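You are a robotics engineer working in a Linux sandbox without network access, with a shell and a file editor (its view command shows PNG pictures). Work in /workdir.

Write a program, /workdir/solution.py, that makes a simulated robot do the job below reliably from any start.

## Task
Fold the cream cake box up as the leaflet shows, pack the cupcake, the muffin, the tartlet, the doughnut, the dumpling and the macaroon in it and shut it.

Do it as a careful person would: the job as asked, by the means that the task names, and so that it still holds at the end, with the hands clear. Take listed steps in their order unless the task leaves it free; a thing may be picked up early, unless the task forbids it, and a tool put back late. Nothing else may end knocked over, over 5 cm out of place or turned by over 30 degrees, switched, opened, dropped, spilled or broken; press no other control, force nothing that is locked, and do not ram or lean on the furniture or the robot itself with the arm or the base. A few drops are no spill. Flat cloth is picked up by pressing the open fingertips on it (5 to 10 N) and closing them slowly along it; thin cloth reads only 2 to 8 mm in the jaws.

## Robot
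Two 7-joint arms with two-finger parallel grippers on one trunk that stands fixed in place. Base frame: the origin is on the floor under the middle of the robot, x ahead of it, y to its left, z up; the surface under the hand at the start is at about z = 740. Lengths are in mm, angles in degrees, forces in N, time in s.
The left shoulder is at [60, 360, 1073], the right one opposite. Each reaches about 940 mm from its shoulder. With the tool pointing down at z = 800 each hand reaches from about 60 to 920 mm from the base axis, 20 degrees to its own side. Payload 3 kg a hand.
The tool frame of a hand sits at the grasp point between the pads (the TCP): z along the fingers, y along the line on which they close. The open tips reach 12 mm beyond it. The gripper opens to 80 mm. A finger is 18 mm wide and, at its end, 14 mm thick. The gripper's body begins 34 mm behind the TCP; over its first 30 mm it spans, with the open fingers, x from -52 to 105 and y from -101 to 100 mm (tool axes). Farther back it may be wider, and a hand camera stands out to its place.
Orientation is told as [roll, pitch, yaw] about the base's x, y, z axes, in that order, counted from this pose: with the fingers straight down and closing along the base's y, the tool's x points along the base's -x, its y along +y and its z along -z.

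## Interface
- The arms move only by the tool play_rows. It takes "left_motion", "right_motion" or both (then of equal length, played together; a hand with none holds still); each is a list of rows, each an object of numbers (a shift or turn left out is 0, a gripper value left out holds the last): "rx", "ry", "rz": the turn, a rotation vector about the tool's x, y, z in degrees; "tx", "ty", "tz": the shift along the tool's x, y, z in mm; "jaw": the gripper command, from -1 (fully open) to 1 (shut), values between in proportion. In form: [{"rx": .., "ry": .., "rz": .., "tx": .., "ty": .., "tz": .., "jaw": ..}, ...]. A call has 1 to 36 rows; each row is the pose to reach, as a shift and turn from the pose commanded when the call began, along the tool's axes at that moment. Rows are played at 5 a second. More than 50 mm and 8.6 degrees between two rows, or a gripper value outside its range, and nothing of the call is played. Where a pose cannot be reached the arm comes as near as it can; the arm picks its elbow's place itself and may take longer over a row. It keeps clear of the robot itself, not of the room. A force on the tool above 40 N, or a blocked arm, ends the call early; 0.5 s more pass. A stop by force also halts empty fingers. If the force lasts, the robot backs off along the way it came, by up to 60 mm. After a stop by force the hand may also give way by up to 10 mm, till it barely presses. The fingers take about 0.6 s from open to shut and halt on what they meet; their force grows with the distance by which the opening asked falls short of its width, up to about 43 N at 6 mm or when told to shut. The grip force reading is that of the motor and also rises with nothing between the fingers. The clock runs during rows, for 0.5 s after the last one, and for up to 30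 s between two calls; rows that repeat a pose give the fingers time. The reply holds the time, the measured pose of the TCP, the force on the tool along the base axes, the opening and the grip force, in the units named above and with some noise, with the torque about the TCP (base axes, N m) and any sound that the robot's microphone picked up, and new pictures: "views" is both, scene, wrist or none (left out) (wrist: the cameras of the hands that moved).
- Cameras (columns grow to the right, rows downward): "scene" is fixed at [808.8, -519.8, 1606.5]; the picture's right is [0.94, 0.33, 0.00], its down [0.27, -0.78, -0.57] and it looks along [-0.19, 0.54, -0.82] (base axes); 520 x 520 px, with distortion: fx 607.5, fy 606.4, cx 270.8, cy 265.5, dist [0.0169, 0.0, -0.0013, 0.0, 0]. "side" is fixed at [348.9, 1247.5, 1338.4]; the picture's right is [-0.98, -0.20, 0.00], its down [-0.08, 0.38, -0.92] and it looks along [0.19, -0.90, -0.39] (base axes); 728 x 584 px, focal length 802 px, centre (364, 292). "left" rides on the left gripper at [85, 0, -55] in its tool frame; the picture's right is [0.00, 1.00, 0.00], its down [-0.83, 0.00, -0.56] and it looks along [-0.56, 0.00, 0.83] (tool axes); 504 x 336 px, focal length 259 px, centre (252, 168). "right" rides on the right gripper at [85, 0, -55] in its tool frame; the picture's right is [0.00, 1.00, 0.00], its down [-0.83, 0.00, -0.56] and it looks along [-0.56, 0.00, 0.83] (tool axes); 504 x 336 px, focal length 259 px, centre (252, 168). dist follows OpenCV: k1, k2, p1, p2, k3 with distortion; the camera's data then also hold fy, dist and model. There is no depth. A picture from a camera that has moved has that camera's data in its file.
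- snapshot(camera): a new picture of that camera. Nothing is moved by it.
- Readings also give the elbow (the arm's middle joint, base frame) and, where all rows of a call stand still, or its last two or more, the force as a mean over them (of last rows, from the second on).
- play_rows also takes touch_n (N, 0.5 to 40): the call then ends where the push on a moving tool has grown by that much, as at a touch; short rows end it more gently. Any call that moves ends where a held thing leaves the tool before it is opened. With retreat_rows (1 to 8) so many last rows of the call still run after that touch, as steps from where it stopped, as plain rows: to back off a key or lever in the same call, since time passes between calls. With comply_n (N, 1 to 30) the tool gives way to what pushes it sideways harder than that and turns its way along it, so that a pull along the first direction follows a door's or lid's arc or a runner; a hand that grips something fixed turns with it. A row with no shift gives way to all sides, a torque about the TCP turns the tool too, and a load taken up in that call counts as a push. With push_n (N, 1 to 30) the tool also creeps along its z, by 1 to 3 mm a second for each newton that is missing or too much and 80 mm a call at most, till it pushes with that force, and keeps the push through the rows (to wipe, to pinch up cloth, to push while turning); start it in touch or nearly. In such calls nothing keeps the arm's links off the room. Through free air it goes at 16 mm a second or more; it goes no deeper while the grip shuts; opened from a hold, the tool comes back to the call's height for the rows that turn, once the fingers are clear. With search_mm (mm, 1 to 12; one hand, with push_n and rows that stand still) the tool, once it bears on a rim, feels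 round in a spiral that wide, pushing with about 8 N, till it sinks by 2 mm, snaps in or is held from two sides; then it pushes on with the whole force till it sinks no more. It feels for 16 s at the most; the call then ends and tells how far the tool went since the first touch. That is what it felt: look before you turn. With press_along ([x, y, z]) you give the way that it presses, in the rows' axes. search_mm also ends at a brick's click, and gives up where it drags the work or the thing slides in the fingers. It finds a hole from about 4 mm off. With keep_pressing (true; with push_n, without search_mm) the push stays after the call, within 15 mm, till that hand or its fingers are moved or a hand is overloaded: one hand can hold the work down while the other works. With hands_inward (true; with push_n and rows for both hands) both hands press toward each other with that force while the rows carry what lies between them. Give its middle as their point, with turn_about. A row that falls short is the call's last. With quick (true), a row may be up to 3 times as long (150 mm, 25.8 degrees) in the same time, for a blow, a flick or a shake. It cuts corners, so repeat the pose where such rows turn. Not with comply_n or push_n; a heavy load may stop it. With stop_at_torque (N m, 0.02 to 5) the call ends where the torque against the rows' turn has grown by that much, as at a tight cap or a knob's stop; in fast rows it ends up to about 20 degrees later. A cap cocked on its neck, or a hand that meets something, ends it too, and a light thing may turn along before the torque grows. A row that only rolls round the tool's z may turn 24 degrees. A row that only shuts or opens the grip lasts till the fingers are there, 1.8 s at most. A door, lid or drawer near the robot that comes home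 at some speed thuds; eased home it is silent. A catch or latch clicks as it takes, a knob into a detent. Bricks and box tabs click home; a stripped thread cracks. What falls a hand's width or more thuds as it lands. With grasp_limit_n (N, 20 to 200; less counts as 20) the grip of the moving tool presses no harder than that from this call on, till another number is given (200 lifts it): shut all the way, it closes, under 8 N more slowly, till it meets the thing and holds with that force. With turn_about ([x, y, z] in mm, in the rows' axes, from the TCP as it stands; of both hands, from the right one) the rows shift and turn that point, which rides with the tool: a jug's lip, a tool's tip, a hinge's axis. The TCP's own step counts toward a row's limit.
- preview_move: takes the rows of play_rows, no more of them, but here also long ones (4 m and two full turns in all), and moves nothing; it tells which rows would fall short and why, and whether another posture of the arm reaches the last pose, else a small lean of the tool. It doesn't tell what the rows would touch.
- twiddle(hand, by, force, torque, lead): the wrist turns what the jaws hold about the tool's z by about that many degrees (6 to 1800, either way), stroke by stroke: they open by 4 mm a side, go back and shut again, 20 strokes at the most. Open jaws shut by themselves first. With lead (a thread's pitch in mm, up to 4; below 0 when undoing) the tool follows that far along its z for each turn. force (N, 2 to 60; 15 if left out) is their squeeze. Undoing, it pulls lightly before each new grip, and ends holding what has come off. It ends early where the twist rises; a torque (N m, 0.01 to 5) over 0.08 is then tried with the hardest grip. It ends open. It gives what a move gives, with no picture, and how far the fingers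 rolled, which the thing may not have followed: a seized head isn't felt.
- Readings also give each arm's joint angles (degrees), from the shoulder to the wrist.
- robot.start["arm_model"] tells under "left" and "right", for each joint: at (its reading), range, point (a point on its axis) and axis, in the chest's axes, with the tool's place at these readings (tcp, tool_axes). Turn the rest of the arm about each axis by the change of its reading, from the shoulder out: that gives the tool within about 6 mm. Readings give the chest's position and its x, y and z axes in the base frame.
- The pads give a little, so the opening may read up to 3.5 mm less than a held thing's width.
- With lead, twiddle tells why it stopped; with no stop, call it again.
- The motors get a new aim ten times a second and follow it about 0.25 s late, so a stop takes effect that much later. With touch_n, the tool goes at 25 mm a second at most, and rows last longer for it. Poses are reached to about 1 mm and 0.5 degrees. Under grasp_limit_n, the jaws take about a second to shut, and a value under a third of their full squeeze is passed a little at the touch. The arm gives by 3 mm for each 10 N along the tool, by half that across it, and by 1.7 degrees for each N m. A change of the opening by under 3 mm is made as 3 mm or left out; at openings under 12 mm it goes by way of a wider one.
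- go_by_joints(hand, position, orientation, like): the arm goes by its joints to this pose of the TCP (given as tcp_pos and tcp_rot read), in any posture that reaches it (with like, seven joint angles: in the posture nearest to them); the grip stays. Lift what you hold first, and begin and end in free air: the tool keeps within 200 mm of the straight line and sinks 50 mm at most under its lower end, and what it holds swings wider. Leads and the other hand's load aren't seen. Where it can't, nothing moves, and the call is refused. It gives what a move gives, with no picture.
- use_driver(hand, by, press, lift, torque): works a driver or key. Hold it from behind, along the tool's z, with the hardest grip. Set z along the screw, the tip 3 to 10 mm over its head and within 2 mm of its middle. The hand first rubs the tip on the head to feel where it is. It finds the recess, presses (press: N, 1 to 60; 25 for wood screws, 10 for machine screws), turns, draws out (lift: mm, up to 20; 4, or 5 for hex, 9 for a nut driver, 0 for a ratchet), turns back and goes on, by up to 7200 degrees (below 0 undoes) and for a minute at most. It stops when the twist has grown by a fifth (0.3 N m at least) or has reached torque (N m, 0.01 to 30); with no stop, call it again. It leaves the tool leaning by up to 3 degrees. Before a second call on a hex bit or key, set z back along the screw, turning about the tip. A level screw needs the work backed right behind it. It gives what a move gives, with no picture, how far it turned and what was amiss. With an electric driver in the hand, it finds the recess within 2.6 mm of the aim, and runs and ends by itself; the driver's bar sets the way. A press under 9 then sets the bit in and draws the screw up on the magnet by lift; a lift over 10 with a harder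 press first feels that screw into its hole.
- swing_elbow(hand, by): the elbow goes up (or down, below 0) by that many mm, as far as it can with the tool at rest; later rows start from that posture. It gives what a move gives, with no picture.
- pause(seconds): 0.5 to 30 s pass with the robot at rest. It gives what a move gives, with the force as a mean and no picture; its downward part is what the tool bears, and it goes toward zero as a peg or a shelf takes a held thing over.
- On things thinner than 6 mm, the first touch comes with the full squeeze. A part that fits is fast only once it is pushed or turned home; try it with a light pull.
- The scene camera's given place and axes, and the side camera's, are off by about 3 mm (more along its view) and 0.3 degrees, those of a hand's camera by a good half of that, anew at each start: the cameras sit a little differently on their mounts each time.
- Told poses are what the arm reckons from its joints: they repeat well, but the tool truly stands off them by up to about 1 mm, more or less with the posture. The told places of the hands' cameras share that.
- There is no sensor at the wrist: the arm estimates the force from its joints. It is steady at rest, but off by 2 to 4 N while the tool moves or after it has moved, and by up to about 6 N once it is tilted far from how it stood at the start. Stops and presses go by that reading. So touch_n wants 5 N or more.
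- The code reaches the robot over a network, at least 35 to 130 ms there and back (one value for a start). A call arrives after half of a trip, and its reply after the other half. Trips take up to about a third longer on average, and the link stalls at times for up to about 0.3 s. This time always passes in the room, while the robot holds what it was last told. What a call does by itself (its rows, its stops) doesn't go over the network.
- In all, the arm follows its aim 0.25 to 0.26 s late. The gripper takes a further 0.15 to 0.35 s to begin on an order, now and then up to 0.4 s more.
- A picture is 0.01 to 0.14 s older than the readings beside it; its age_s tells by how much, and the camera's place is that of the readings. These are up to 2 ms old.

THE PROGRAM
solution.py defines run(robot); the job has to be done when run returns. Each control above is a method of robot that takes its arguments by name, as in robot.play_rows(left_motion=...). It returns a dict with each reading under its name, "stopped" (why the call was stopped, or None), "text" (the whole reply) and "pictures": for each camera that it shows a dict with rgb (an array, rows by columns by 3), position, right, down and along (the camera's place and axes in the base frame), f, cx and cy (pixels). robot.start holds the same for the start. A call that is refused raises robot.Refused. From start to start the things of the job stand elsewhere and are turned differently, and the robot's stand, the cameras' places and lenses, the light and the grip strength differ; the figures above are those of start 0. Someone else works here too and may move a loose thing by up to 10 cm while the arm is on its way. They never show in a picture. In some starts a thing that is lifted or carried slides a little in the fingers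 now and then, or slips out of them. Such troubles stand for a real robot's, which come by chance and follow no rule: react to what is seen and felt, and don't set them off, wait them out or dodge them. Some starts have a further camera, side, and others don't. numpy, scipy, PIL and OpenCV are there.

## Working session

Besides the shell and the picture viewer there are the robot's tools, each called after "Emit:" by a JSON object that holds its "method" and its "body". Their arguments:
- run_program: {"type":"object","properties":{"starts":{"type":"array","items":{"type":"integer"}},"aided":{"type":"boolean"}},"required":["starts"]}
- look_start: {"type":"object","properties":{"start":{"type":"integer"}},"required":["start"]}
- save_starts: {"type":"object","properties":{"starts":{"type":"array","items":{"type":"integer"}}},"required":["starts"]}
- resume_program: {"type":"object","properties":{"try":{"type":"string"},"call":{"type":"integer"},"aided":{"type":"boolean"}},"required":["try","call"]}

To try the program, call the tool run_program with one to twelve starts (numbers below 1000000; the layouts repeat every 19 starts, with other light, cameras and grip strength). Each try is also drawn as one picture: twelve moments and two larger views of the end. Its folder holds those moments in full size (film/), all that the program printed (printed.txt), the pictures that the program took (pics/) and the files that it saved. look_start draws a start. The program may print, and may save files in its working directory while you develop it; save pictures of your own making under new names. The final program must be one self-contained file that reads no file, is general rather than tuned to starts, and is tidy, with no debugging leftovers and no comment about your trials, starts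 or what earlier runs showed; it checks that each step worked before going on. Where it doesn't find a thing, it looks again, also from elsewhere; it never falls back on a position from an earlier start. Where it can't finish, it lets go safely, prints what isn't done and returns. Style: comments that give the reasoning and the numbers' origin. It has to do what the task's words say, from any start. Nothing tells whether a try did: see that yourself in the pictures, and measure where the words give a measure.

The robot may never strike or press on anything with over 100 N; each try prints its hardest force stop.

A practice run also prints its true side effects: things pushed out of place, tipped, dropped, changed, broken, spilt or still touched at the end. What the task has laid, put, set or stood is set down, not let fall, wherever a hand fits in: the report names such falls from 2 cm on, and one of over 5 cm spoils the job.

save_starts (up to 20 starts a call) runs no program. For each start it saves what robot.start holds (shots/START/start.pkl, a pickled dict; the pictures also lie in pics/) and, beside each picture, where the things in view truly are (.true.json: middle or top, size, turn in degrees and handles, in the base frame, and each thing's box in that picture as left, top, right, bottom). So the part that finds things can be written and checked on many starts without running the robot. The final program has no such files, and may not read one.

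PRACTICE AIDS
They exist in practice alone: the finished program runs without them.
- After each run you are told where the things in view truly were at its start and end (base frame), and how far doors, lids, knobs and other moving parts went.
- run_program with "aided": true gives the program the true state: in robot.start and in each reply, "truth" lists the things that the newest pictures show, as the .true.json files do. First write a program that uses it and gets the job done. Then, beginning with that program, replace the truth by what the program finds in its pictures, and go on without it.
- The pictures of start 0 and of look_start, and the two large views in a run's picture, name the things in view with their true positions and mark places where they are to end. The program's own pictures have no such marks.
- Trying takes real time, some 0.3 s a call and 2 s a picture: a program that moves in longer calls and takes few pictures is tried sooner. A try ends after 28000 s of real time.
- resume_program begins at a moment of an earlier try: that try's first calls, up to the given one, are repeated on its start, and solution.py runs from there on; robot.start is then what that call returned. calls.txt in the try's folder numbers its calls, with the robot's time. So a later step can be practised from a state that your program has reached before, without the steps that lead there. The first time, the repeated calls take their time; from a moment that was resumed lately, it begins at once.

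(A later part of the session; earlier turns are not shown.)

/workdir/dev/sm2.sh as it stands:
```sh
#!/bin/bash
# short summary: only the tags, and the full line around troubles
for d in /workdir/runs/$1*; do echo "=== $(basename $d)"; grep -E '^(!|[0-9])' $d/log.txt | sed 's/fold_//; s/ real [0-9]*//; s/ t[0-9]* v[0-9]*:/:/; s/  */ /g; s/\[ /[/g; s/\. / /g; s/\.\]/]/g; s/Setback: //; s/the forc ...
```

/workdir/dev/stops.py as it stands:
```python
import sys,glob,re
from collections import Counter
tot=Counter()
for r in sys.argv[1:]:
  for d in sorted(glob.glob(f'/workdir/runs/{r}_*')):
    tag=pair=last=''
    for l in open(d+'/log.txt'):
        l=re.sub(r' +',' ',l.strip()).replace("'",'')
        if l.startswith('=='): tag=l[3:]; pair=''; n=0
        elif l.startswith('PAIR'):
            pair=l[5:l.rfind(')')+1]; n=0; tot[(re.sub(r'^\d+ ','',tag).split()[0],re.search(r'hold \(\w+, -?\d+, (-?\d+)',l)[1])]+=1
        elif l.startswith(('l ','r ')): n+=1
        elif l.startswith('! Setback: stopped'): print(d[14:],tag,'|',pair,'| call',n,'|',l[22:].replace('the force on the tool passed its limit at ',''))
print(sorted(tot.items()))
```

Emit:
{"method": "run_program", "body": {"starts": [17,18,11,12,1,2,3,4], "aided": true}}

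```text
start 17: the program ran to its end; ended at 1519 s after 842 calls; force stops 1, the hardest at 40 N; side effects: none; picture: runs/124_start17/film.png
truly, at the start (base frame, mm): cream cake box middle [511.0, 198.0, 741.0], turned -24.0 degrees; cupcake middle [442.0, -11.0, 754.0], turned 152.0 degrees; cream cake box inside top [511.0, 200.0, 743.0], turned -24.0 degrees; muffin middle [583.0, -163.0, 755.0], turned 16.0 degrees; tartlet middle [620.0, -23.0, 752.0], turned -39.0 degrees; doughnut middle [417.0, -118.0, 754.0], turned -134.0 degrees; dumpling middle [597.0, -240.0, 755.0], turned 65.0 degrees; macaroon middle [729.0, -95.0, 755.0], turned 49.0 degrees; cream cake box right back ear middle [660.0, 240.0, 741.0], turned to 0.0 degrees (shut 90.0, open 0.0); cream cake box right side middle [621.0, 150.0, 741.0], turned to 0.0 degrees (shut 90.0, open 0.0); cream cake box back wall middle [550.0, 288.0, 741.0], turned to -0.0 degrees (shut 90.0, open 0.0); cream cake box right lid wing middle [690.0, 332.0, 741.0], turned to 0.0 degrees (shut 90.0, open 0.0); cream cake box right front ear middle [581.0, 58.0, 741.0], turned to -0.0 degrees (shut 90.0, open 0.0); leaflet middle [894.0, 133.0, 873.0], turned -86.0 degrees; cream cake box lid middle [587.0, 374.0, 741.0], turned to 0.0 degrees (shut 90.0, open 0.0); cream cake box front wall middle [471.0, 108.0, 741.0], turned to -0.0 degrees (shut 90.0, open 0.0)
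truly, at the end (base frame, mm): cream cake box middle [503.0, 193.0, 741.0], turned 0.0 degrees; cupcake middle [504.0, 226.0, 757.0], turned 153.0 degrees; cream cake box inside top [503.0, 194.0, 743.0], turned 0.0 degrees; muffin middle [553.0, 171.0, 758.0], turned 17.0 degrees; tartlet middle [559.0, 223.0, 755.0], turned -39.0 degrees; doughnut middle [446.0, 222.0, 757.0], turned -135.0 degrees; dumpling middle [453.0, 171.0, 758.0], turned 66.0 degrees; macaroon middle [502.0, 173.0, 758.0], turned 49.0 degrees; cream cake box back wall middle [502.0, 269.0, 763.0], turned to 89.4 degrees (shut 90.0, open 0.0); cream cake box right back ear middle [577.0, 266.0, 763.0], turned to 89.5 degrees (shut 90.0, open 0.0); cream cake box left back ear middle [428.0, 266.0, 763.0], turned to 89.5 degrees (shut 90.0, open 0.0); cream cake box lid middle [503.0, 198.0, 781.0], turned to 93.3 degrees (shut 90.0, open 0.0); cream cake box right lid wing middle [598.0, 196.0, 765.0], turned to 88.6 degrees (shut 90.0, open 0.0); cream cake box left lid wing middle [408.0, 196.0, 765.0], turned to 90.0 degrees (shut 90.0, open 0.0); cream cake box right side middle [602.0, 193.0, 763.0], turned to 89.4 degrees (shut 90.0, open 0.0); cream cake box left side middle [404.0, 192.0, 763.0], turned to 89.4 degrees (shut 90.0, open 0.0)
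truly, parts that move: cream cake box right back ear turns from 90 (shut) to 0 (open) degrees: 0 at the start, -18 to 140.7 on the way, 89.5 at the end; cream cake box right side turns from 90 (shut) to 0 (open) degrees: 0 at the start, 0 to 150.3 on the way, 89.4 at the end; cream cake box back wall turns from 90 (shut) to 0 (open) degrees: -0 at the start, -0.2 to 90.6 on the way, 89.4 at the end; cream cake box right lid wing turns from 90 (shut) to 0 (open) degrees: 0 at the start, 0 to 152.2 on the way, 88.6 at the end; cream cake box right front ear turns from 90 (shut) to 0 (open) degrees: -0 at the start, -42.9 to 126.8 on the way, 89.5 at the end; cream cake box lid turns from 90 (shut) to 0 (open) degrees: 0 at the start, -3.4 to 93.3 on the way, 93.3 at the end; cream cake box front wall turns from 90 (shut) to 0 (open) degrees: -0 at the start, -0.1 to 90.1 on the way, 89.3 at the end; cream cake box left side turns from 90 (shut) to 0 (open) degrees: 0 at the start, -0.1 to 154.8 on the way, 89.4 at the end

start 18: the program ran to its end; ended at 1800 s after 1165 calls; force stops 2, the hardest at 43 N; side effects: none; picture: runs/124_start18/film.png
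truly, at the start (base frame, mm): cream cake box middle [466.0, 209.0, 741.0], turned -11.0 degrees; cupcake middle [643.0, 1.0, 754.0], turned 47.0 degrees; cream cake box inside top [466.0, 210.0, 743.0], turned -11.0 degrees; muffin middle [426.0, -54.0, 755.0], turned 103.0 degrees; tartlet middle [548.0, -19.0, 752.0], turned 108.0 degrees; doughnut middle [443.0, -215.0, 754.0], turned -63.0 degrees; dumpling middle [632.0, -198.0, 755.0], turned 158.0 degrees; macaroon middle [546.0, -210.0, 755.0], turned -178.0 degrees; cream cake box right side middle [584.0, 186.0, 741.0], turned to 0.0 degrees (shut 90.0, open 0.0); cream cake box right back ear middle [602.0, 282.0, 741.0], turned to 0.0 degrees (shut 90.0, open 0.0); cream cake box back wall middle [484.0, 305.0, 741.0], turned to -0.0 degrees (shut 90.0, open 0.0); cream cake box right front ear middle [565.0, 87.0, 741.0], turned to -0.0 degrees (shut 90.0, open 0.0); cream cake box front wall middle [447.0, 112.0, 741.0], turned to -0.0 degrees (shut 90.0, open 0.0); cream cake box right lid wing middle [611.0, 378.0, 741.0], turned to 0.0 degrees (shut 90.0, open 0.0); cream cake box lid middle [502.0, 397.0, 741.0], turned to 0.0 degrees (shut 90.0, open 0.0); cream cake box wall top middle [442.0, 88.0, 741.0], turned to -0.0 degrees (shut 90.0, open 0.0)
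truly, at the end (base frame, mm): cream cake box middle [495.0, 194.0, 741.0], turned 0.0 degrees; cupcake middle [550.0, 225.0, 757.0], turned 46.0 degrees; cream cake box inside top [495.0, 196.0, 743.0], turned 0.0 degrees; muffin middle [442.0, 226.0, 758.0], turned 104.0 degrees; tartlet middle [496.0, 226.0, 755.0], turned 107.0 degrees; doughnut middle [549.0, 172.0, 757.0], turned -64.0 degrees; dumpling middle [446.0, 173.0, 758.0], turned 157.0 degrees; macaroon middle [496.0, 174.0, 758.0], turned -178.0 degrees; cream cake box back wall middle [495.0, 272.0, 763.0], turned to 87.2 degrees (shut 90.0, open 0.0); cream cake box right back ear middle [570.0, 267.0, 763.0], turned to 89.4 degrees (shut 90.0, open 0.0); cream cake box left back ear middle [421.0, 268.0, 763.0], turned to 89.4 degrees (shut 90.0, open 0.0); cream cake box lid middle [495.0, 201.0, 782.0], turned to 95.0 degrees (shut 90.0, open 0.0); cream cake box left lid wing middle [401.0, 199.0, 765.0], turned to 89.4 degrees (shut 90.0, open 0.0); cream cake box right lid wing middle [591.0, 199.0, 765.0], turned to 87.5 degrees (shut 90.0, open 0.0); cream cake box right side middle [594.0, 194.0, 763.0], turned to 89.5 degrees (shut 90.0, open 0.0); cream cake box left side middle [396.0, 194.0, 763.0], turned to 89.5 degrees (shut 90.0, open 0.0)
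truly, parts that move: cream cake box right side turns from 90 (shut) to 0 (open) degrees: 0 at the start, 0 to 146.7 on the way, 89.5 at the end; cream cake box right back ear turns from 90 (shut) to 0 (open) degrees: 0 at the start, -12.3 to 138.9 on the way, 89.4 at the end; cream cake box back wall turns from 90 (shut) to 0 (open) degrees: -0 at the start, -0.1 to 90.6 on the way, 87.2 at the end; cream cake box right front ear turns from 90 (shut) to 0 (open) degrees: -0 at the start, -28.3 to 130.4 on the way, 89.5 at the end; cream cake box front wall turns from 90 (shut) to 0 (open) degrees: -0 at the start, -0.1 to 90.6 on the way, 89.3 at the end; cream cake box right lid wing turns from 90 (shut) to 0 (open) degrees: 0 at the start, 0 to 145.5 on the way, 87.5 at the end; cream cake box lid turns from 90 (shut) to 0 (open) degrees: 0 at the start, -2.3 to 95 on the way, 95 at the end; cream cake box wall top turns from 90 (shut) to 0 (open) degrees: -0 at the start, -0.2 to 98.5 on the way, 84.1 at the end

start 11: the program ran to its end; ended at 1692 s after 954 calls; force stops 2, the hardest at 40 N; side effects: none; picture: runs/124_start11/film.png
truly, at the start (base frame, mm): cream cake box middle [644.0, 217.0, 741.0], turned -1.0 degrees; cupcake middle [617.0, -25.0, 754.0], turned -24.0 degrees; cream cake box inside top [644.0, 219.0, 743.0], turned -1.0 degrees; muffin middle [699.0, -112.0, 755.0], turned -17.0 degrees; tartlet middle [734.0, -22.0, 752.0], turned 41.0 degrees; doughnut middle [691.0, -238.0, 754.0], turned -2.0 degrees; dumpling middle [807.0, -196.0, 755.0], turned -13.0 degrees; macaroon middle [787.0, -117.0, 755.0], turned -7.0 degrees; cream cake box back wall middle [647.0, 315.0, 741.0], turned to -0.0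 degrees (shut 90.0, open 0.0); cream cake box front wall middle [642.0, 119.0, 741.0], turned to -0.0 degrees (shut 90.0, open 0.0); cream cake box right side middle [765.0, 214.0, 741.0], turned to 0.0 degrees (shut 90.0, open 0.0); cream cake box wall top middle [641.0, 94.0, 741.0], turned to -0.0 degrees (shut 90.0, open 0.0); cream cake box left side middle [524.0, 220.0, 741.0], turned to 0.0 degrees (shut 90.0, open 0.0); cream cake box right back ear middle [767.0, 312.0, 741.0], turned to 0.0 degrees (shut 90.0, open 0.0); cream cake box right front ear middle [762.0, 114.0, 741.0], turned to -0.0 degrees (shut 90.0, open 0.0); cream cake box inner wall middle [641.0, 70.0, 741.0], turned to 0.0 degrees (shut 90.0, open 0.0)
truly, at the end (base frame, mm): cream cake box middle [606.0, 149.0, 741.0], turned -8.0 degrees; cupcake middle [661.0, 171.0, 757.0], turned -24.0 degrees; cream cake box inside top [606.0, 151.0, 743.0], turned -8.0 degrees; muffin middle [557.0, 188.0, 758.0], turned -17.0 degrees; tartlet middle [611.0, 182.0, 755.0], turned 42.0 degrees; doughnut middle [653.0, 121.0, 757.0], turned -2.0 degrees; dumpling middle [553.0, 137.0, 758.0], turned -11.0 degrees; macaroon middle [603.0, 130.0, 758.0], turned -7.0 degrees; cream cake box back wall middle [617.0, 226.0, 763.0], turned to 87.4 degrees (shut 90.0, open 0.0); cream cake box right back ear middle [691.0, 211.0, 763.0], turned to 89.3 degrees (shut 90.0, open 0.0); cream cake box left back ear middle [543.0, 233.0, 763.0], turned to 89.3 degrees (shut 90.0, open 0.0); cream cake box lid middle [607.0, 156.0, 783.0], turned to 93.7 degrees (shut 90.0, open 0.0); cream cake box left lid wing middle [513.0, 167.0, 767.0], turned to 88.9 degrees (shut 90.0, open 0.0); cream cake box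 right lid wing middle [701.0, 139.0, 767.0], turned to 87.4 degrees (shut 90.0, open 0.0); cream cake box right side middle [704.0, 134.0, 763.0], turned to 89.3 degrees (shut 90.0, open 0.0); cream cake box left side middle [508.0, 164.0, 763.0], turned to 89.3 degrees (shut 90.0, open 0.0)
truly, parts that move: cream cake box back wall turns from 90 (shut) to 0 (open) degrees: -0 at the start, -2.3 to 90.6 on the way, 87.4 at the end; cream cake box front wall turns from 90 (shut) to 0 (open) degrees: -0 at the start, -0 to 90.6 on the way, 89.4 at the end; cream cake box right side turns from 90 (shut) to 0 (open) degrees: 0 at the start, 0 to 148.2 on the way, 89.3 at the end; cream cake box wall top turns from 90 (shut) to 0 (open) degrees: -0 at the start, -0.2 to 98.5 on the way, 81.5 at the end; cream cake box left side turns from 90 (shut) to 0 (open) degrees: 0 at the start, -0.1 to 146 on the way, 89.3 at the end; cream cake box right back ear turns from 90 (shut) to 0 (open) degrees: 0 at the start, -34.8 to 138.2 on the way, 89.3 at the end; cream cake box right front ear turns from 90 (shut) to 0 (open) degrees: -0 at the start, -34.8 to 126.7 on the way, 89.5 at the end; cream cake box inner wall turns from 90 (shut) to 0 (open) degrees: 0 at the start, -1.4 to 105.8 on the way, 97.5 at the end

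start 12: the program ran to its end; ended at 1485 s after 837 calls; force stops 1, the hardest at 40 N; side effects: none; picture: runs/124_start12/film.png
truly, at the start (base frame, mm): cream cake box middle [446.0, 203.0, 741.0], turned 10.0 degrees; cupcake middle [546.0, -21.0, 754.0], turned -180.0 degrees; cream cake box inside top [446.0, 205.0, 743.0], turned 10.0 degrees; muffin middle [700.0, -76.0, 755.0], turned -105.0 degrees; tartlet middle [432.0, -41.0, 752.0], turned 107.0 degrees; doughnut middle [639.0, 24.0, 754.0], turned -96.0 degrees; dumpling middle [374.0, -175.0, 755.0], turned -96.0 degrees; macaroon middle [512.0, -107.0, 755.0], turned -8.0 degrees; leaflet middle [757.0, 306.0, 873.0], turned -88.0 degrees; cream cake box right back ear middle [549.0, 319.0, 741.0], turned to 0.0 degrees (shut 90.0, open 0.0); cream cake box right side middle [565.0, 223.0, 741.0], turned to 0.0 degrees (shut 90.0, open 0.0); cream cake box right lid wing middle [523.0, 413.0, 741.0], turned to 0.0 degrees (shut 90.0, open 0.0); cream cake box back wall middle [430.0, 300.0, 741.0], turned to -0.0 degrees (shut 90.0, open 0.0); cream cake box right front ear middle [582.0, 124.0, 741.0], turned to -0.0 degrees (shut 90.0, open 0.0); cream cake box lid middle [414.0, 392.0, 741.0], turned to 0.0 degrees (shut 90.0, open 0.0); cream cake box front wall middle [463.0, 106.0, 741.0], turned to -0.0 degrees (shut 90.0, open 0.0)
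truly, at the end (base frame, mm): cream cake box middle [470.0, 235.0, 741.0], turned 2.0 degrees; cupcake middle [470.0, 267.0, 757.0], turned -180.0 degrees; cream cake box inside top [470.0, 237.0, 743.0], turned 2.0 degrees; muffin middle [521.0, 214.0, 758.0], turned -105.0 degrees; tartlet middle [414.0, 264.0, 755.0], turned 107.0 degrees; doughnut middle [521.0, 267.0, 757.0], turned -98.0 degrees; dumpling middle [420.0, 211.0, 758.0], turned -96.0 degrees; macaroon middle [471.0, 214.0, 758.0], turned -8.0 degrees; cream cake box back wall middle [466.0, 313.0, 763.0], turned to 87.1 degrees (shut 90.0, open 0.0); cream cake box left back ear middle [392.0, 305.0, 763.0], turned to 89.3 degrees (shut 90.0, open 0.0); cream cake box right back ear middle [541.0, 311.0, 763.0], turned to 89.3 degrees (shut 90.0, open 0.0); cream cake box lid middle [469.0, 242.0, 783.0], turned to 93.9 degrees (shut 90.0, open 0.0); cream cake box left lid wing middle [375.0, 236.0, 767.0], turned to 89.5 degrees (shut 90.0, open 0.0); cream cake box right lid wing middle [565.0, 244.0, 767.0], turned to 87.4 degrees (shut 90.0, open 0.0); cream cake box left side middle [370.0, 231.0, 763.0], turned to 89.3 degrees (shut 90.0, open 0.0); cream cake box right side middle [569.0, 239.0, 763.0], turned to 89.3 degrees (shut 90.0, open 0.0)
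truly, parts that move: cream cake box right back ear turns from 90 (shut) to 0 (open) degrees: 0 at the start, -12 to 141.9 on the way, 89.3 at the end; cream cake box right side turns from 90 (shut) to 0 (open) degrees: 0 at the start, 0 to 146.6 on the way, 89.3 at the end; cream cake box right lid wing turns from 90 (shut) to 0 (open) degrees: 0 at the start, 0 to 150.7 on the way, 87.4 at the end; cream cake box back wall turns from 90 (shut) to 0 (open) degrees: -0 at the start, -0.1 to 90.6 on the way, 87.1 at the end; cream cake box right front ear turns from 90 (shut) to 0 (open) degrees: -0 at the start, -27.9 to 130 on the way, 89.5 at the end; cream cake box lid turns from 90 (shut) to 0 (open) degrees: 0 at the start, -2.1 to 93.9 on the way, 93.9 at the end; cream cake box front wall turns from 90 (shut) to 0 (open) degrees: -0 at the start, -0.1 to 90.6 on the way, 89.4 at the end; cream cake box left back ear turns from 90 (shut) to 0 (open) degrees: 0 at the start, -55.6 to 141.3 on the way, 89.3 at the end

start 1: the program ran to its end; ended at 1460 s after 966 calls; force stops 0; side effects: none; picture: runs/124_start1/film.png
truly, at the start (base frame, mm): cream cake box middle [552.0, 118.0, 741.0], turned -9.0 degrees; cupcake middle [383.0, -326.0, 754.0], turned -102.0 degrees; cream cake box inside top [552.0, 120.0, 743.0], turned -9.0 degrees; muffin middle [615.0, -231.0, 755.0], turned 42.0 degrees; tartlet middle [656.0, -146.0, 752.0], turned -150.0 degrees; doughnut middle [534.0, -325.0, 754.0], turned -160.0 degrees; dumpling middle [522.0, -151.0, 755.0], turned 54.0 degrees; macaroon middle [455.0, -370.0, 755.0], turned 89.0 degrees; cream cake box right side middle [671.0, 99.0, 741.0], turned to 0.0 degrees (shut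 90.0, open 0.0); cream cake box back wall middle [568.0, 215.0, 741.0], turned to -0.0 degrees (shut 90.0, open 0.0); cream cake box right back ear middle [686.0, 195.0, 741.0], turned to 0.0 degrees (shut 90.0, open 0.0); cream cake box front wall middle [537.0, 21.0, 741.0], turned to -0.0 degrees (shut 90.0, open 0.0); cream cake box right front ear middle [655.0, 0.0, 741.0], turned to -0.0 degrees (shut 90.0, open 0.0); cream cake box wall top middle [533.0, -4.0, 741.0], turned to -0.0 degrees (shut 90.0, open 0.0); cream cake box left side middle [433.0, 137.0, 741.0], turned to 0.0 degrees (shut 90.0, open 0.0); cream cake box inner wall middle [529.0, -28.0, 741.0], turned to 0.0 degrees (shut 90.0, open 0.0)
truly, at the end (base frame, mm): cream cake box middle [528.0, 123.0, 741.0], turned -7.0 degrees; cupcake middle [575.0, 95.0, 757.0], turned -101.0 degrees; cream cake box inside top [529.0, 125.0, 743.0], turned -7.0 degrees; muffin middle [475.0, 160.0, 758.0], turned 41.0 degrees; tartlet middle [586.0, 146.0, 755.0], turned -150.0 degrees; doughnut middle [526.0, 105.0, 757.0], turned -160.0 degrees; dumpling middle [534.0, 152.0, 758.0], turned 52.0 degrees; macaroon middle [476.0, 109.0, 758.0], turned 88.0 degrees; cream cake box back wall middle [538.0, 199.0, 763.0], turned to 88.8 degrees (shut 90.0, open 0.0); cream cake box left back ear middle [463.0, 205.0, 763.0], turned to 89.4 degrees (shut 90.0, open 0.0); cream cake box right back ear middle [612.0, 186.0, 763.0], turned to 89.4 degrees (shut 90.0, open 0.0); cream cake box lid middle [529.0, 129.0, 782.0], turned to 93.5 degrees (shut 90.0, open 0.0); cream cake box left lid wing middle [435.0, 139.0, 765.0], turned to 89.0 degrees (shut 90.0, open 0.0); cream cake box right lid wing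 middle [623.0, 115.0, 765.0], turned to 87.5 degrees (shut 90.0, open 0.0); cream cake box left side middle [430.0, 135.0, 763.0], turned to 89.4 degrees (shut 90.0, open 0.0); cream cake box right side middle [627.0, 111.0, 763.0], turned to 89.4 degrees (shut 90.0, open 0.0)
truly, parts that move: cream cake box right side turns from 90 (shut) to 0 (open) degrees: 0 at the start, 0 to 153.3 on the way, 89.4 at the end; cream cake box back wall turns from 90 (shut) to 0 (open) degrees: -0 at the start, -0.1 to 90.6 on the way, 88.8 at the end; cream cake box right back ear turns from 90 (shut) to 0 (open) degrees: 0 at the start, -53.9 to 140.9 on the way, 89.4 at the end; cream cake box front wall turns from 90 (shut) to 0 (open) degrees: -0 at the start, -0.1 to 90.7 on the way, 89.3 at the end; cream cake box right front ear turns from 90 (shut) to 0 (open) degrees: -0 at the start, -54 to 128.7 on the way, 89.5 at the end; cream cake box wall top turns from 90 (shut) to 0 (open) degrees: -0 at the start, -0 to 98.8 on the way, 87.9 at the end; cream cake box left side turns from 90 (shut) to 0 (open) degrees: 0 at the start, 0 to 152.3 on the way, 89.4 at the end; cream cake box inner wall turns from 90 (shut) to 0 (open) degrees: 0 at the start, -1.4 to 104.9 on the way, 91.1 at the end

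start 2: the program ran to its end; ended at 1469 s after 880 calls; force stops 1, the hardest at 40 N; side effects: none; picture: runs/124_start2/film.png
truly, at the start (base frame, mm): cream cake box middle [508.0, 101.0, 741.0], turned 3.0 degrees; cupcake middle [413.0, -88.0, 754.0], turned 136.0 degrees; cream cake box inside top [508.0, 102.0, 743.0], turned 3.0 degrees; muffin middle [713.0, -21.0, 755.0], turned 141.0 degrees; tartlet middle [433.0, -195.0, 752.0], turned -25.0 degrees; doughnut middle [570.0, -135.0, 754.0], turned 98.0 degrees; dumpling middle [720.0, 69.0, 755.0], turned 6.0 degrees; macaroon middle [654.0, -188.0, 755.0], turned 100.0 degrees; cream cake box back wall middle [503.0, 199.0, 741.0], turned to -0.0 degrees (shut 90.0, open 0.0); cream cake box right back ear middle [624.0, 204.0, 741.0], turned to 0.0 degrees (shut 90.0, open 0.0); cream cake box lid middle [499.0, 292.0, 741.0], turned to 0.0 degrees (shut 90.0, open 0.0); cream cake box right side middle [629.0, 107.0, 741.0], turned to 0.0 degrees (shut 90.0, open 0.0); cream cake box left back ear middle [383.0, 192.0, 741.0], turned to 0.0 degrees (shut 90.0, open 0.0); cream cake box left side middle [388.0, 95.0, 741.0], turned to 0.0 degrees (shut 90.0, open 0.0); cream cake box right lid wing middle [609.0, 300.0, 741.0], turned to 0.0 degrees (shut 90.0, open 0.0); cream cake box front wall middle [513.0, 2.0, 741.0], turned to -0.0 degrees (shut 90.0, open 0.0)
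truly, at the end (base frame, mm): cream cake box middle [512.0, 166.0, 741.0], turned 0.0 degrees; cupcake middle [515.0, 146.0, 757.0], turned 135.0 degrees; cream cake box inside top [512.0, 168.0, 743.0], turned 0.0 degrees; muffin middle [569.0, 199.0, 758.0], turned 140.0 degrees; tartlet middle [567.0, 143.0, 755.0], turned -25.0 degrees; doughnut middle [458.0, 198.0, 757.0], turned 98.0 degrees; dumpling middle [516.0, 198.0, 758.0], turned 4.0 degrees; macaroon middle [459.0, 145.0, 758.0], turned 100.0 degrees; cream cake box back wall middle [512.0, 244.0, 763.0], turned to 87.3 degrees (shut 90.0, open 0.0); cream cake box right back ear middle [587.0, 239.0, 763.0], turned to 89.3 degrees (shut 90.0, open 0.0); cream cake box left back ear middle [438.0, 240.0, 763.0], turned to 89.3 degrees (shut 90.0, open 0.0); cream cake box lid middle [512.0, 173.0, 782.0], turned to 95.0 degrees (shut 90.0, open 0.0); cream cake box right lid wing middle [607.0, 170.0, 765.0], turned to 87.5 degrees (shut 90.0, open 0.0); cream cake box left lid wing middle [417.0, 171.0, 765.0], turned to 89.3 degrees (shut 90.0, open 0.0); cream cake box right side middle [611.0, 165.0, 763.0], turned to 89.5 degrees (shut 90.0, open 0.0); cream cake box left side middle [413.0, 167.0, 763.0], turned to 89.5 degrees (shut 90.0, open 0.0)
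truly, parts that move: cream cake box back wall turns from 90 (shut) to 0 (open) degrees: -0 at the start, -0.1 to 90.6 on the way, 87.3 at the end; cream cake box right back ear turns from 90 (shut) to 0 (open) degrees: 0 at the start, -27.9 to 142.7 on the way, 89.3 at the end; cream cake box lid turns from 90 (shut) to 0 (open) degrees: 0 at the start, -2.3 to 95 on the way, 95 at the end; cream cake box right side turns from 90 (shut) to 0 (open) degrees: 0 at the start, 0 to 146.4 on the way, 89.5 at the end; cream cake box left back ear turns from 90 (shut) to 0 (open) degrees: 0 at the start, -56.9 to 140.5 on the way, 89.3 at the end; cream cake box left side turns from 90 (shut) to 0 (open) degrees: 0 at the start, -0.1 to 153.9 on the way, 89.5 at the end; cream cake box right lid wing turns from 90 (shut) to 0 (open) degrees: 0 at the start, 0 to 151.5 on the way, 87.5 at the end; cream cake box front wall turns from 90 (shut) to 0 (open) degrees: -0 at the start, -0.1 to 90.6 on the way, 89.3 at the end

start 3: the program ran to its end; ended at 1435 s after 819 calls; force stops 0; side effects: none; picture: runs/124_start3/film.png
truly, at the start (base frame, mm): cream cake box middle [700.0, 170.0, 741.0], turned -16.0 degrees; cupcake middle [646.0, -133.0, 754.0], turned 88.0 degrees; cream cake box inside top [700.0, 172.0, 743.0], turned -16.0 degrees; muffin middle [528.0, -93.0, 755.0], turned 71.0 degrees; tartlet middle [565.0, -221.0, 752.0], turned -165.0 degrees; doughnut middle [800.0, -245.0, 754.0], turned -129.0 degrees; dumpling middle [624.0, -60.0, 755.0], turned 104.0 degrees; macaroon middle [769.0, -102.0, 755.0], turned 109.0 degrees; cream cake box left front ear middle [556.0, 108.0, 741.0], turned to -0.0 degrees (shut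 90.0, open 0.0); cream cake box left side middle [584.0, 204.0, 741.0], turned to 0.0 degrees (shut 90.0, open 0.0); cream cake box left back ear middle [612.0, 298.0, 741.0], turned to 0.0 degrees (shut 90.0, open 0.0); cream cake box front wall middle [672.0, 76.0, 741.0], turned to -0.0 degrees (shut 90.0, open 0.0); cream cake box wall top middle [665.0, 52.0, 741.0], turned to -0.0 degrees (shut 90.0, open 0.0); cream cake box inner wall middle [658.0, 29.0, 741.0], turned to 0.0 degrees (shut 90.0, open 0.0); cream cake box back wall middle [728.0, 264.0, 741.0], turned to -0.0 degrees (shut 90.0, open 0.0); cream cake box left lid wing middle [648.0, 388.0, 741.0], turned to 0.0 degrees (shut 90.0, open 0.0)
truly, at the end (base frame, mm): cream cake box middle [634.0, 103.0, 741.0], turned -10.0 degrees; cupcake middle [696.0, 126.0, 757.0], turned 89.0 degrees; cream cake box inside top [635.0, 105.0, 743.0], turned -10.0 degrees; muffin middle [629.0, 83.0, 758.0], turned 76.0 degrees; tartlet middle [682.0, 74.0, 755.0], turned -164.0 degrees; doughnut middle [579.0, 90.0, 757.0], turned -129.0 degrees; dumpling middle [640.0, 137.0, 758.0], turned 104.0 degrees; macaroon middle [585.0, 145.0, 758.0], turned 109.0 degrees; cream cake box back wall middle [647.0, 180.0, 763.0], turned to 87.1 degrees (shut 90.0, open 0.0); cream cake box left back ear middle [573.0, 188.0, 763.0], turned to 89.4 degrees (shut 90.0, open 0.0); cream cake box right back ear middle [721.0, 163.0, 763.0], turned to 89.4 degrees (shut 90.0, open 0.0); cream cake box lid middle [636.0, 110.0, 783.0], turned to 93.8 degrees (shut 90.0, open 0.0); cream cake box left lid wing middle [542.0, 124.0, 767.0], turned to 89.3 degrees (shut 90.0, open 0.0); cream cake box right lid wing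 middle [729.0, 92.0, 767.0], turned to 87.9 degrees (shut 90.0, open 0.0); cream cake box left side middle [537.0, 120.0, 763.0], turned to 89.3 degrees (shut 90.0, open 0.0); cream cake box right side middle [732.0, 87.0, 763.0], turned to 89.3 degrees (shut 90.0, open 0.0)
truly, parts that move: cream cake box left front ear turns from 90 (shut) to 0 (open) degrees: -0 at the start, -46.8 to 130.4 on the way, 89.5 at the end; cream cake box left side turns from 90 (shut) to 0 (open) degrees: 0 at the start, 0 to 153.3 on the way, 89.3 at the end; cream cake box left back ear turns from 90 (shut) to 0 (open) degrees: 0 at the start, -47.3 to 142 on the way, 89.4 at the end; cream cake box front wall turns from 90 (shut) to 0 (open) degrees: -0 at the start, -0.1 to 90.6 on the way, 89.3 at the end; cream cake box wall top turns from 90 (shut) to 0 (open) degrees: -0 at the start, -0 to 98.7 on the way, 83.7 at the end; cream cake box inner wall turns from 90 (shut) to 0 (open) degrees: 0 at the start, -1.4 to 108.2 on the way, 95.3 at the end; cream cake box back wall turns from 90 (shut) to 0 (open) degrees: -0 at the start, -0.1 to 90.6 on the way, 87.1 at the end; cream cake box left lid wing turns from 90 (shut) to 0 (open) degrees: 0 at the start, 0 to 156.6 on the way, 89.3 at the end

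start 4: the program ran to its end; ended at 1472 s after 957 calls; force stops 0; side effects: none; picture: runs/124_start4/film.png
truly, at the start (base frame, mm): cream cake box middle [584.0, 150.0, 741.0], turned 0.0 degrees; cupcake middle [466.0, -120.0, 754.0], turned 124.0 degrees; cream cake box inside top [584.0, 152.0, 743.0], turned 0.0 degrees; muffin middle [565.0, -83.0, 755.0], turned 15.0 degrees; tartlet middle [477.0, -211.0, 752.0], turned -88.0 degrees; doughnut middle [648.0, -83.0, 754.0], turned 21.0 degrees; dumpling middle [593.0, -291.0, 755.0], turned -113.0 degrees; macaroon middle [612.0, -189.0, 755.0], turned -29.0 degrees; cream cake box left side middle [463.0, 151.0, 741.0], turned to 0.0 degrees (shut 90.0, open 0.0); cream cake box back wall middle [584.0, 249.0, 741.0], turned to -0.0 degrees (shut 90.0, open 0.0); cream cake box left back ear middle [464.0, 249.0, 741.0], turned to 0.0 degrees (shut 90.0, open 0.0); cream cake box front wall middle [583.0, 52.0, 741.0], turned to -0.0 degrees (shut 90.0, open 0.0); cream cake box left front ear middle [463.0, 51.0, 741.0], turned to -0.0 degrees (shut 90.0, open 0.0); cream cake box wall top middle [583.0, 27.0, 741.0], turned to -0.0 degrees (shut 90.0, open 0.0); cream cake box right side middle [704.0, 150.0, 741.0], turned to 0.0 degrees (shut 90.0, open 0.0); cream cake box inner wall middle [583.0, 3.0, 741.0], turned to 0.0 degrees (shut 90.0, open 0.0)
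truly, at the end (base frame, mm): cream cake box middle [545.0, 196.0, 741.0], turned -7.0 degrees; cupcake middle [491.0, 238.0, 757.0], turned 124.0 degrees; cream cake box inside top [545.0, 198.0, 743.0], turned -7.0 degrees; muffin middle [549.0, 231.0, 758.0], turned 14.0 degrees; tartlet middle [592.0, 171.0, 755.0], turned -90.0 degrees; doughnut middle [601.0, 221.0, 757.0], turned 20.0 degrees; dumpling middle [487.0, 185.0, 758.0], turned -114.0 degrees; macaroon middle [542.0, 178.0, 758.0], turned -29.0 degrees; cream cake box back wall middle [554.0, 273.0, 763.0], turned to 87.2 degrees (shut 90.0, open 0.0); cream cake box left back ear middle [479.0, 278.0, 763.0], turned to 89.3 degrees (shut 90.0, open 0.0); cream cake box right back ear middle [627.0, 260.0, 763.0], turned to 89.3 degrees (shut 90.0, open 0.0); cream cake box lid middle [545.0, 203.0, 782.0], turned to 95.1 degrees (shut 90.0, open 0.0); cream cake box left lid wing middle [451.0, 212.0, 765.0], turned to 88.7 degrees (shut 90.0, open 0.0); cream cake box right lid wing middle [640.0, 190.0, 765.0], turned to 87.6 degrees (shut 90.0, open 0.0); cream cake box left side middle [446.0, 208.0, 763.0], turned to 89.5 degrees (shut 90.0, open 0.0); cream cake box right side middle [643.0, 184.0, 763.0], turned to 89.5 degrees (shut 90.0, open 0.0)
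truly, parts that move: cream cake box left side turns from 90 (shut) to 0 (open) degrees: 0 at the start, -0.1 to 153.1 on the way, 89.5 at the end; cream cake box back wall turns from 90 (shut) to 0 (open) degrees: -0 at the start, -0.1 to 90.6 on the way, 87.2 at the end; cream cake box left back ear turns from 90 (shut) to 0 (open) degrees: 0 at the start, -46.9 to 141.4 on the way, 89.3 at the end; cream cake box front wall turns from 90 (shut) to 0 (open) degrees: -0 at the start, -0.1 to 90.7 on the way, 89.3 at the end; cream cake box left front ear turns from 90 (shut) to 0 (open) degrees: -0 at the start, -46.4 to 130.3 on the way, 89.5 at the end; cream cake box wall top turns from 90 (shut) to 0 (open) degrees: -0 at the start, -0 to 98.8 on the way, 86.5 at the end; cream cake box right side turns from 90 (shut) to 0 (open) degrees: 0 at the start, 0 to 153.1 on the way, 89.5 at the end; cream cake box inner wall turns from 90 (shut) to 0 (open) degrees: 0 at the start, -1.4 to 103.4 on the way, 92.5 at the end
```

```bash
cd /workdir && dev/sm2.sh 124 80; python3 dev/stops.py 124
```

```text
=== 124_start1
! survey [551.8 116.5] -9.0 6 |1 slide : moved [-21 13 4]|2 RS=15|3 RS=33|4 LS=18|5 LS=32|6 RS=89|7 LS=89|8 LS=84 LFE=74|9 RS=84 RFE=72|10 LBE=80|11 RBE=78|12 front : FW=5|13 front : FW=19 WT=18 IW=6|14 front : LOCKED|15 BW=10|16 BW=4 LLW=42|17 LLW=90|18 BW=10 lid=0|19 BW=4 RLW=39|20 RLW=88|21 LF=49|22 raise_lid : BW=19|23 raise_lid : BW=34 lid=3|! the pastry has been moved|24 pack_one : |25  5+1|26  4+2|27  3+3|28  2+4|29  1+5|30  0+6|31 raise_lid : BW=43 lid=26 ANG ERR {lid: (26, 21.2)}|32 shut_lid : BW=88 lid=91 LF=85 moved [2 -4 -0]
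=== 124_start11
! survey [643.5 217.1] -1.3 6 |1 RS=16|2 RS=32|3 LS=18|4 RS=86|5 LS=85|6 LS=81 LFE=74|! stop 28 (left hand): 40 N|7 moved [-7 -17 -2]|! no room at the right front ear|8 moved [-19 17 -5]|9 RS=81 RFE=72|10 LBE=80|11 RBE=76|! stop 9 (left hand): 40 N|12 front : FW=4 WT=-5 IW=-3|13 front :|14 front : FW=19 WT=-1 IW=0|! no room at the front wall|15 front : moved [-2 35 -0]|! a pastry has been moved|16 front :|17 front : LOCKED|18 slide : moved [-2 -93 -0]|19 BW=7|20 BW=2 LLW=41|21 LLW=88|22 BW=10|23 BW=2 RLW=41|24 RLW=85|25 LF=51|26 raise_lid : BW=18 lid=2|27 raise_lid : BW=35|28  5+1|29  4+2|30  3+3|31  2+4|32  1+5|! the place in the box is taken|33  1+5|34  0+6|35 raise_lid : BW=44 lid=23|36 shut_lid : BW=88 lid=91 LF=85
=== 124_start12
! survey [446.9 201.9] 9.7 6 |! stop 27 (left hand): 40 N|1 slide : moved [2 -4 -2]|2 slide : moved [19 35 -4]|3 RS=16|4 RS=27|5 LS=12|6 LS=33|7 RS=86|8 LS=90|9 LS=85 LFE=74|10 RS=81 RFE=74|11 LBE=78|12 RBE=76|13 front : FW=6 WT=-5 IW=-4|14 front : FW=23 WT=-1|15 front : LOCKED|! a pose was out of reach|16 BW=9|17 BW=3 LLW=39|18 LLW=92|19 RLW=43|20 RLW=87|21 BW=7|22 LF=49|23 raise_lid : BW=21|24 raise_lid : BW=35 lid=3|25  5+1|26  4+2|27  3+3|28  2+4|29  1+5|30  0+6|31 raise_lid : BW=44 lid=24|32 shut_lid : BW=88 lid=91 LF=85
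=== 124_start17
! survey [510.2 197.3] -23.6 6 |1 slide : moved [-17 26 8]|2 RS=34|3 LS=22|4 RS=88|5 LS=91|6 LS=85 LFE=72|7 RS=84 RFE=72|8 LBE=80|9 RBE=76|! no room at the front wall|10 front : moved [45 12 17]|! no room at the front wall|11 front : moved [-17 17 4]|! stop 10 (left hand): 40 N|12 front : FW=6 WT=-3 IW=-3|13 front : FW=15 WT=23 IW=10|14 front : LOCKED|15 slide : moved [-35 -33 -5]|16 BW=9|17 BW=5 LLW=20|18 LLW=48|19 LLW=92|20 RLW=39|21 RLW=87|22 LF=50|23 raise_lid : BW=18|24 raise_lid : BW=34|25  5+1|26  4+2|27  3+3|28  2+4|29  1+5|30  0+6|31 raise_lid : BW=43 lid=26 ANG ERR {lid: (26, 21.9)}|32 shut_lid : BW=88 lid=91 LF=85 moved [1 -10 1]
=== 124_start18
! survey [466.1 208.8] -10.8 6 |! stop 26 (left hand): 40 N|1 slide : |2 slide : moved [9 18 4]|3 |4 |5 RS=12|6 RS=31|7 LS=31|8 RS=86|9 LS=90|10 LS=84 LFE=74|11 RS=81 RFE=75|12 LBE=78|13 RBE=76|! no room at the front wall|14 front : moved [12 17 4]|! no room at the front wall|15 front : moved [0 -34 0]|16 front : FW=6 WT=-8 IW=-4 moved [-1 -3 -0]|! stop 10 (left hand): 43 N|17 front :|18 front :|19 front : FW=20 WT=-5 IW=3|20 front : LOCKED|21 BW=9|22 BW=5 LLW=19|23 LLW=45|24 LLW=91|25 RLW=38|26 RLW=84|27 LF=53|28 raise_lid : BW=22 lid=-6 ANG ERR {lid: (-6, -0.8), RLW: (84, 80.2)}|29 raise_lid : BW=35 lid=1 ANG ERR {RLW: (84, 80.2)}|30  5+1 ANG ERR {RLW: (84, 80.2)}|31  4+2 ANG ERR {RLW: (84, 80.2)}|32  3+3 ANG ERR {RLW: (84, 80.2)}|33  2+4 ANG ERR {RLW: (84, 80.2)}|34  1+5 ANG ERR {RLW: (84, 80.2)}|35  0+6 ANG ERR {RLW: (84, 80.2)}|36 raise_lid : BW=44 lid=24 ANG ERR {RLW: (84, 80.2)}|37 shut_lid : BW=88 lid=91 LF=85
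=== 124_start2
! survey [509.9 100.2] 2.8 6 |! stop 35 (left hand): 40 N|1 slide : moved [-2 41 -3]|2 slide : moved [1 36 -0]|3 RS=13|4 RS=34|5 LS=31|6 RS=86|7 LS=90|8 LS=86 LFE=72|9 RS=82 RFE=74|10 LBE=78|11 RBE=78|12 front : FW=4|13 front : FW=16 WT=5 IW=2|14 front : LOCKED|15 BW=8|16 BW=4 LLW=20|17 LLW=46|18 LLW=91|19 BW=2 lid=1 RLW=39|20 RLW=89|21 LF=48|22 raise_lid : BW=20 ANG ERR {RLW: (89, 84.8)}|23 raise_lid : BW=33 lid=1 ANG ERR {RLW: (89, 84.8)}|24  5+1 ANG ERR {RLW: (89, 84.8)}|! the pastry has been moved|25  5+1 ANG ERR {RLW: (89, 84.8)}|26  4+2 ANG ERR {RLW: (89, 84.8)}|27  3+3 ANG ERR {RLW: (89, 84.8)}|28  2+4 ANG ERR {RLW: (89, 84.8)}|29  1+5 ANG ERR {RLW: (89, 84.8)}|30  0+6 ANG ERR {RLW: (89, 84.8)}|31 raise_lid : BW=43 lid=26 ANG ERR {lid: (26, 20.8), RLW: (89, 84.8)}|32 shut_lid : BW=88 lid=91 LF=85 moved [1 -4 -0]
=== 124_start3
! survey [699.2 170.2] -16.3 6 |1 slide : moved [-49 -0 2]|2 RS=20|3 LS=17|4 LS=30|5 RS=86|6 LS=89|7 LS=84 LFE=74|8 RS=81 RFE=72|9 LBE=78|10 RBE=76|11 front : FW=5 WT=-4|12 front : FW=19 WT=-0 IW=1|13 front : LOCKED|14 slide : moved [4 -75 5]|15 BW=8|16 BW=3 LLW=42|17 LLW=92|18 RLW=38|19 RLW=89|20 lid=-4 LF=53|21 raise_lid : BW=22 ANG ERR {lid: (-5, -0.7)}|22 raise_lid : BW=36 lid=3|23  5+1|! the pastry has been moved|24  5+1|25  4+2|26  3+3|27  2+4|28  1+5|29  0+6|30 raise_lid : BW=44 lid=24|31 shut_lid : BW=88 lid=91 LF=85
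=== 124_start4
! survey [583.9 150.4] -0.4 6 |1 RS=16|2 RS=31|3 LS=17|! a pose was out of reach|4 LS=22 moved [12 1 -1]|5 RS=89|6 LS=89|7 LS=84 LFE=74|8 RS=83 RFE=72|9 LBE=76|10 RBE=76|11 front : FW=6 WT=-7|12 front : FW=21 WT=-4 IW=2|! no room at the front wall|13 front : moved [-44 52 -2]|14 front : LOCKED|15 BW=6|16 BW=2 LLW=41|17 LLW=90|18 BW=10|19 BW=2 RLW=38|20 RLW=90|21 LF=46|22 raise_lid : BW=19|23 raise_lid : BW=36 lid=2|24  5+1|! the pastry is not in the fingers|25  5+1|26  4+2|27  3+3|28  2+4|29  1+5|30  0+6|31 raise_lid : BW=44 lid=23|32 shut_lid : BW=88 lid=92 LF=85
124_start11 7 fold_ear RFE |  | call 1 | row 28 (left hand): 40 N
124_start11 12 fold_front | (right, 180, 0) [ 20. -135. 74.] hold (left, -60, -17) (0, 60) | call 4 | row 9 (left hand): 40 N
124_start12 1 slide |  | call 1 | row 27 (left hand): 40 N
124_start17 12 fold_front | (right, 0, 0) [ -0. -135. 74.] hold (left, -210, 20) (0, 60) | call 4 | row 10 (left hand): 40 N
124_start18 1 slide |  | call 1 | row 26 (left hand): 40 N
124_start18 17 fold_front | (right, 180, 0) [ -0. -135. 74.] hold (left, -210, 20) (0, 60) | call 4 | row 10 (left hand): 43 N
124_start2 1 slide |  | call 1 | row 35 (left hand): 40 N
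[(('fold_ear', '-17'), 4), (('fold_ear', '0'), 28), (('fold_front', '-17'), 18), (('fold_front', '0'), 1), (('fold_front', '20'), 7), (('fold_front', '35'), 1), (('fold_on_lid', '-17'), 13), (('fold_on_lid', '0'), 28), (('fold_on_lid', '20'), 3), (('fold_on_lid', '44'), 11), (('fold_side', '-17'), 30), (('fold_side', '0'), 4), (('fold_side', '35'), 10), (('raise_lid', '-20'), 1), (('raise_lid', '-40'), 15), (('raise_lid', '0'), 8)]
```

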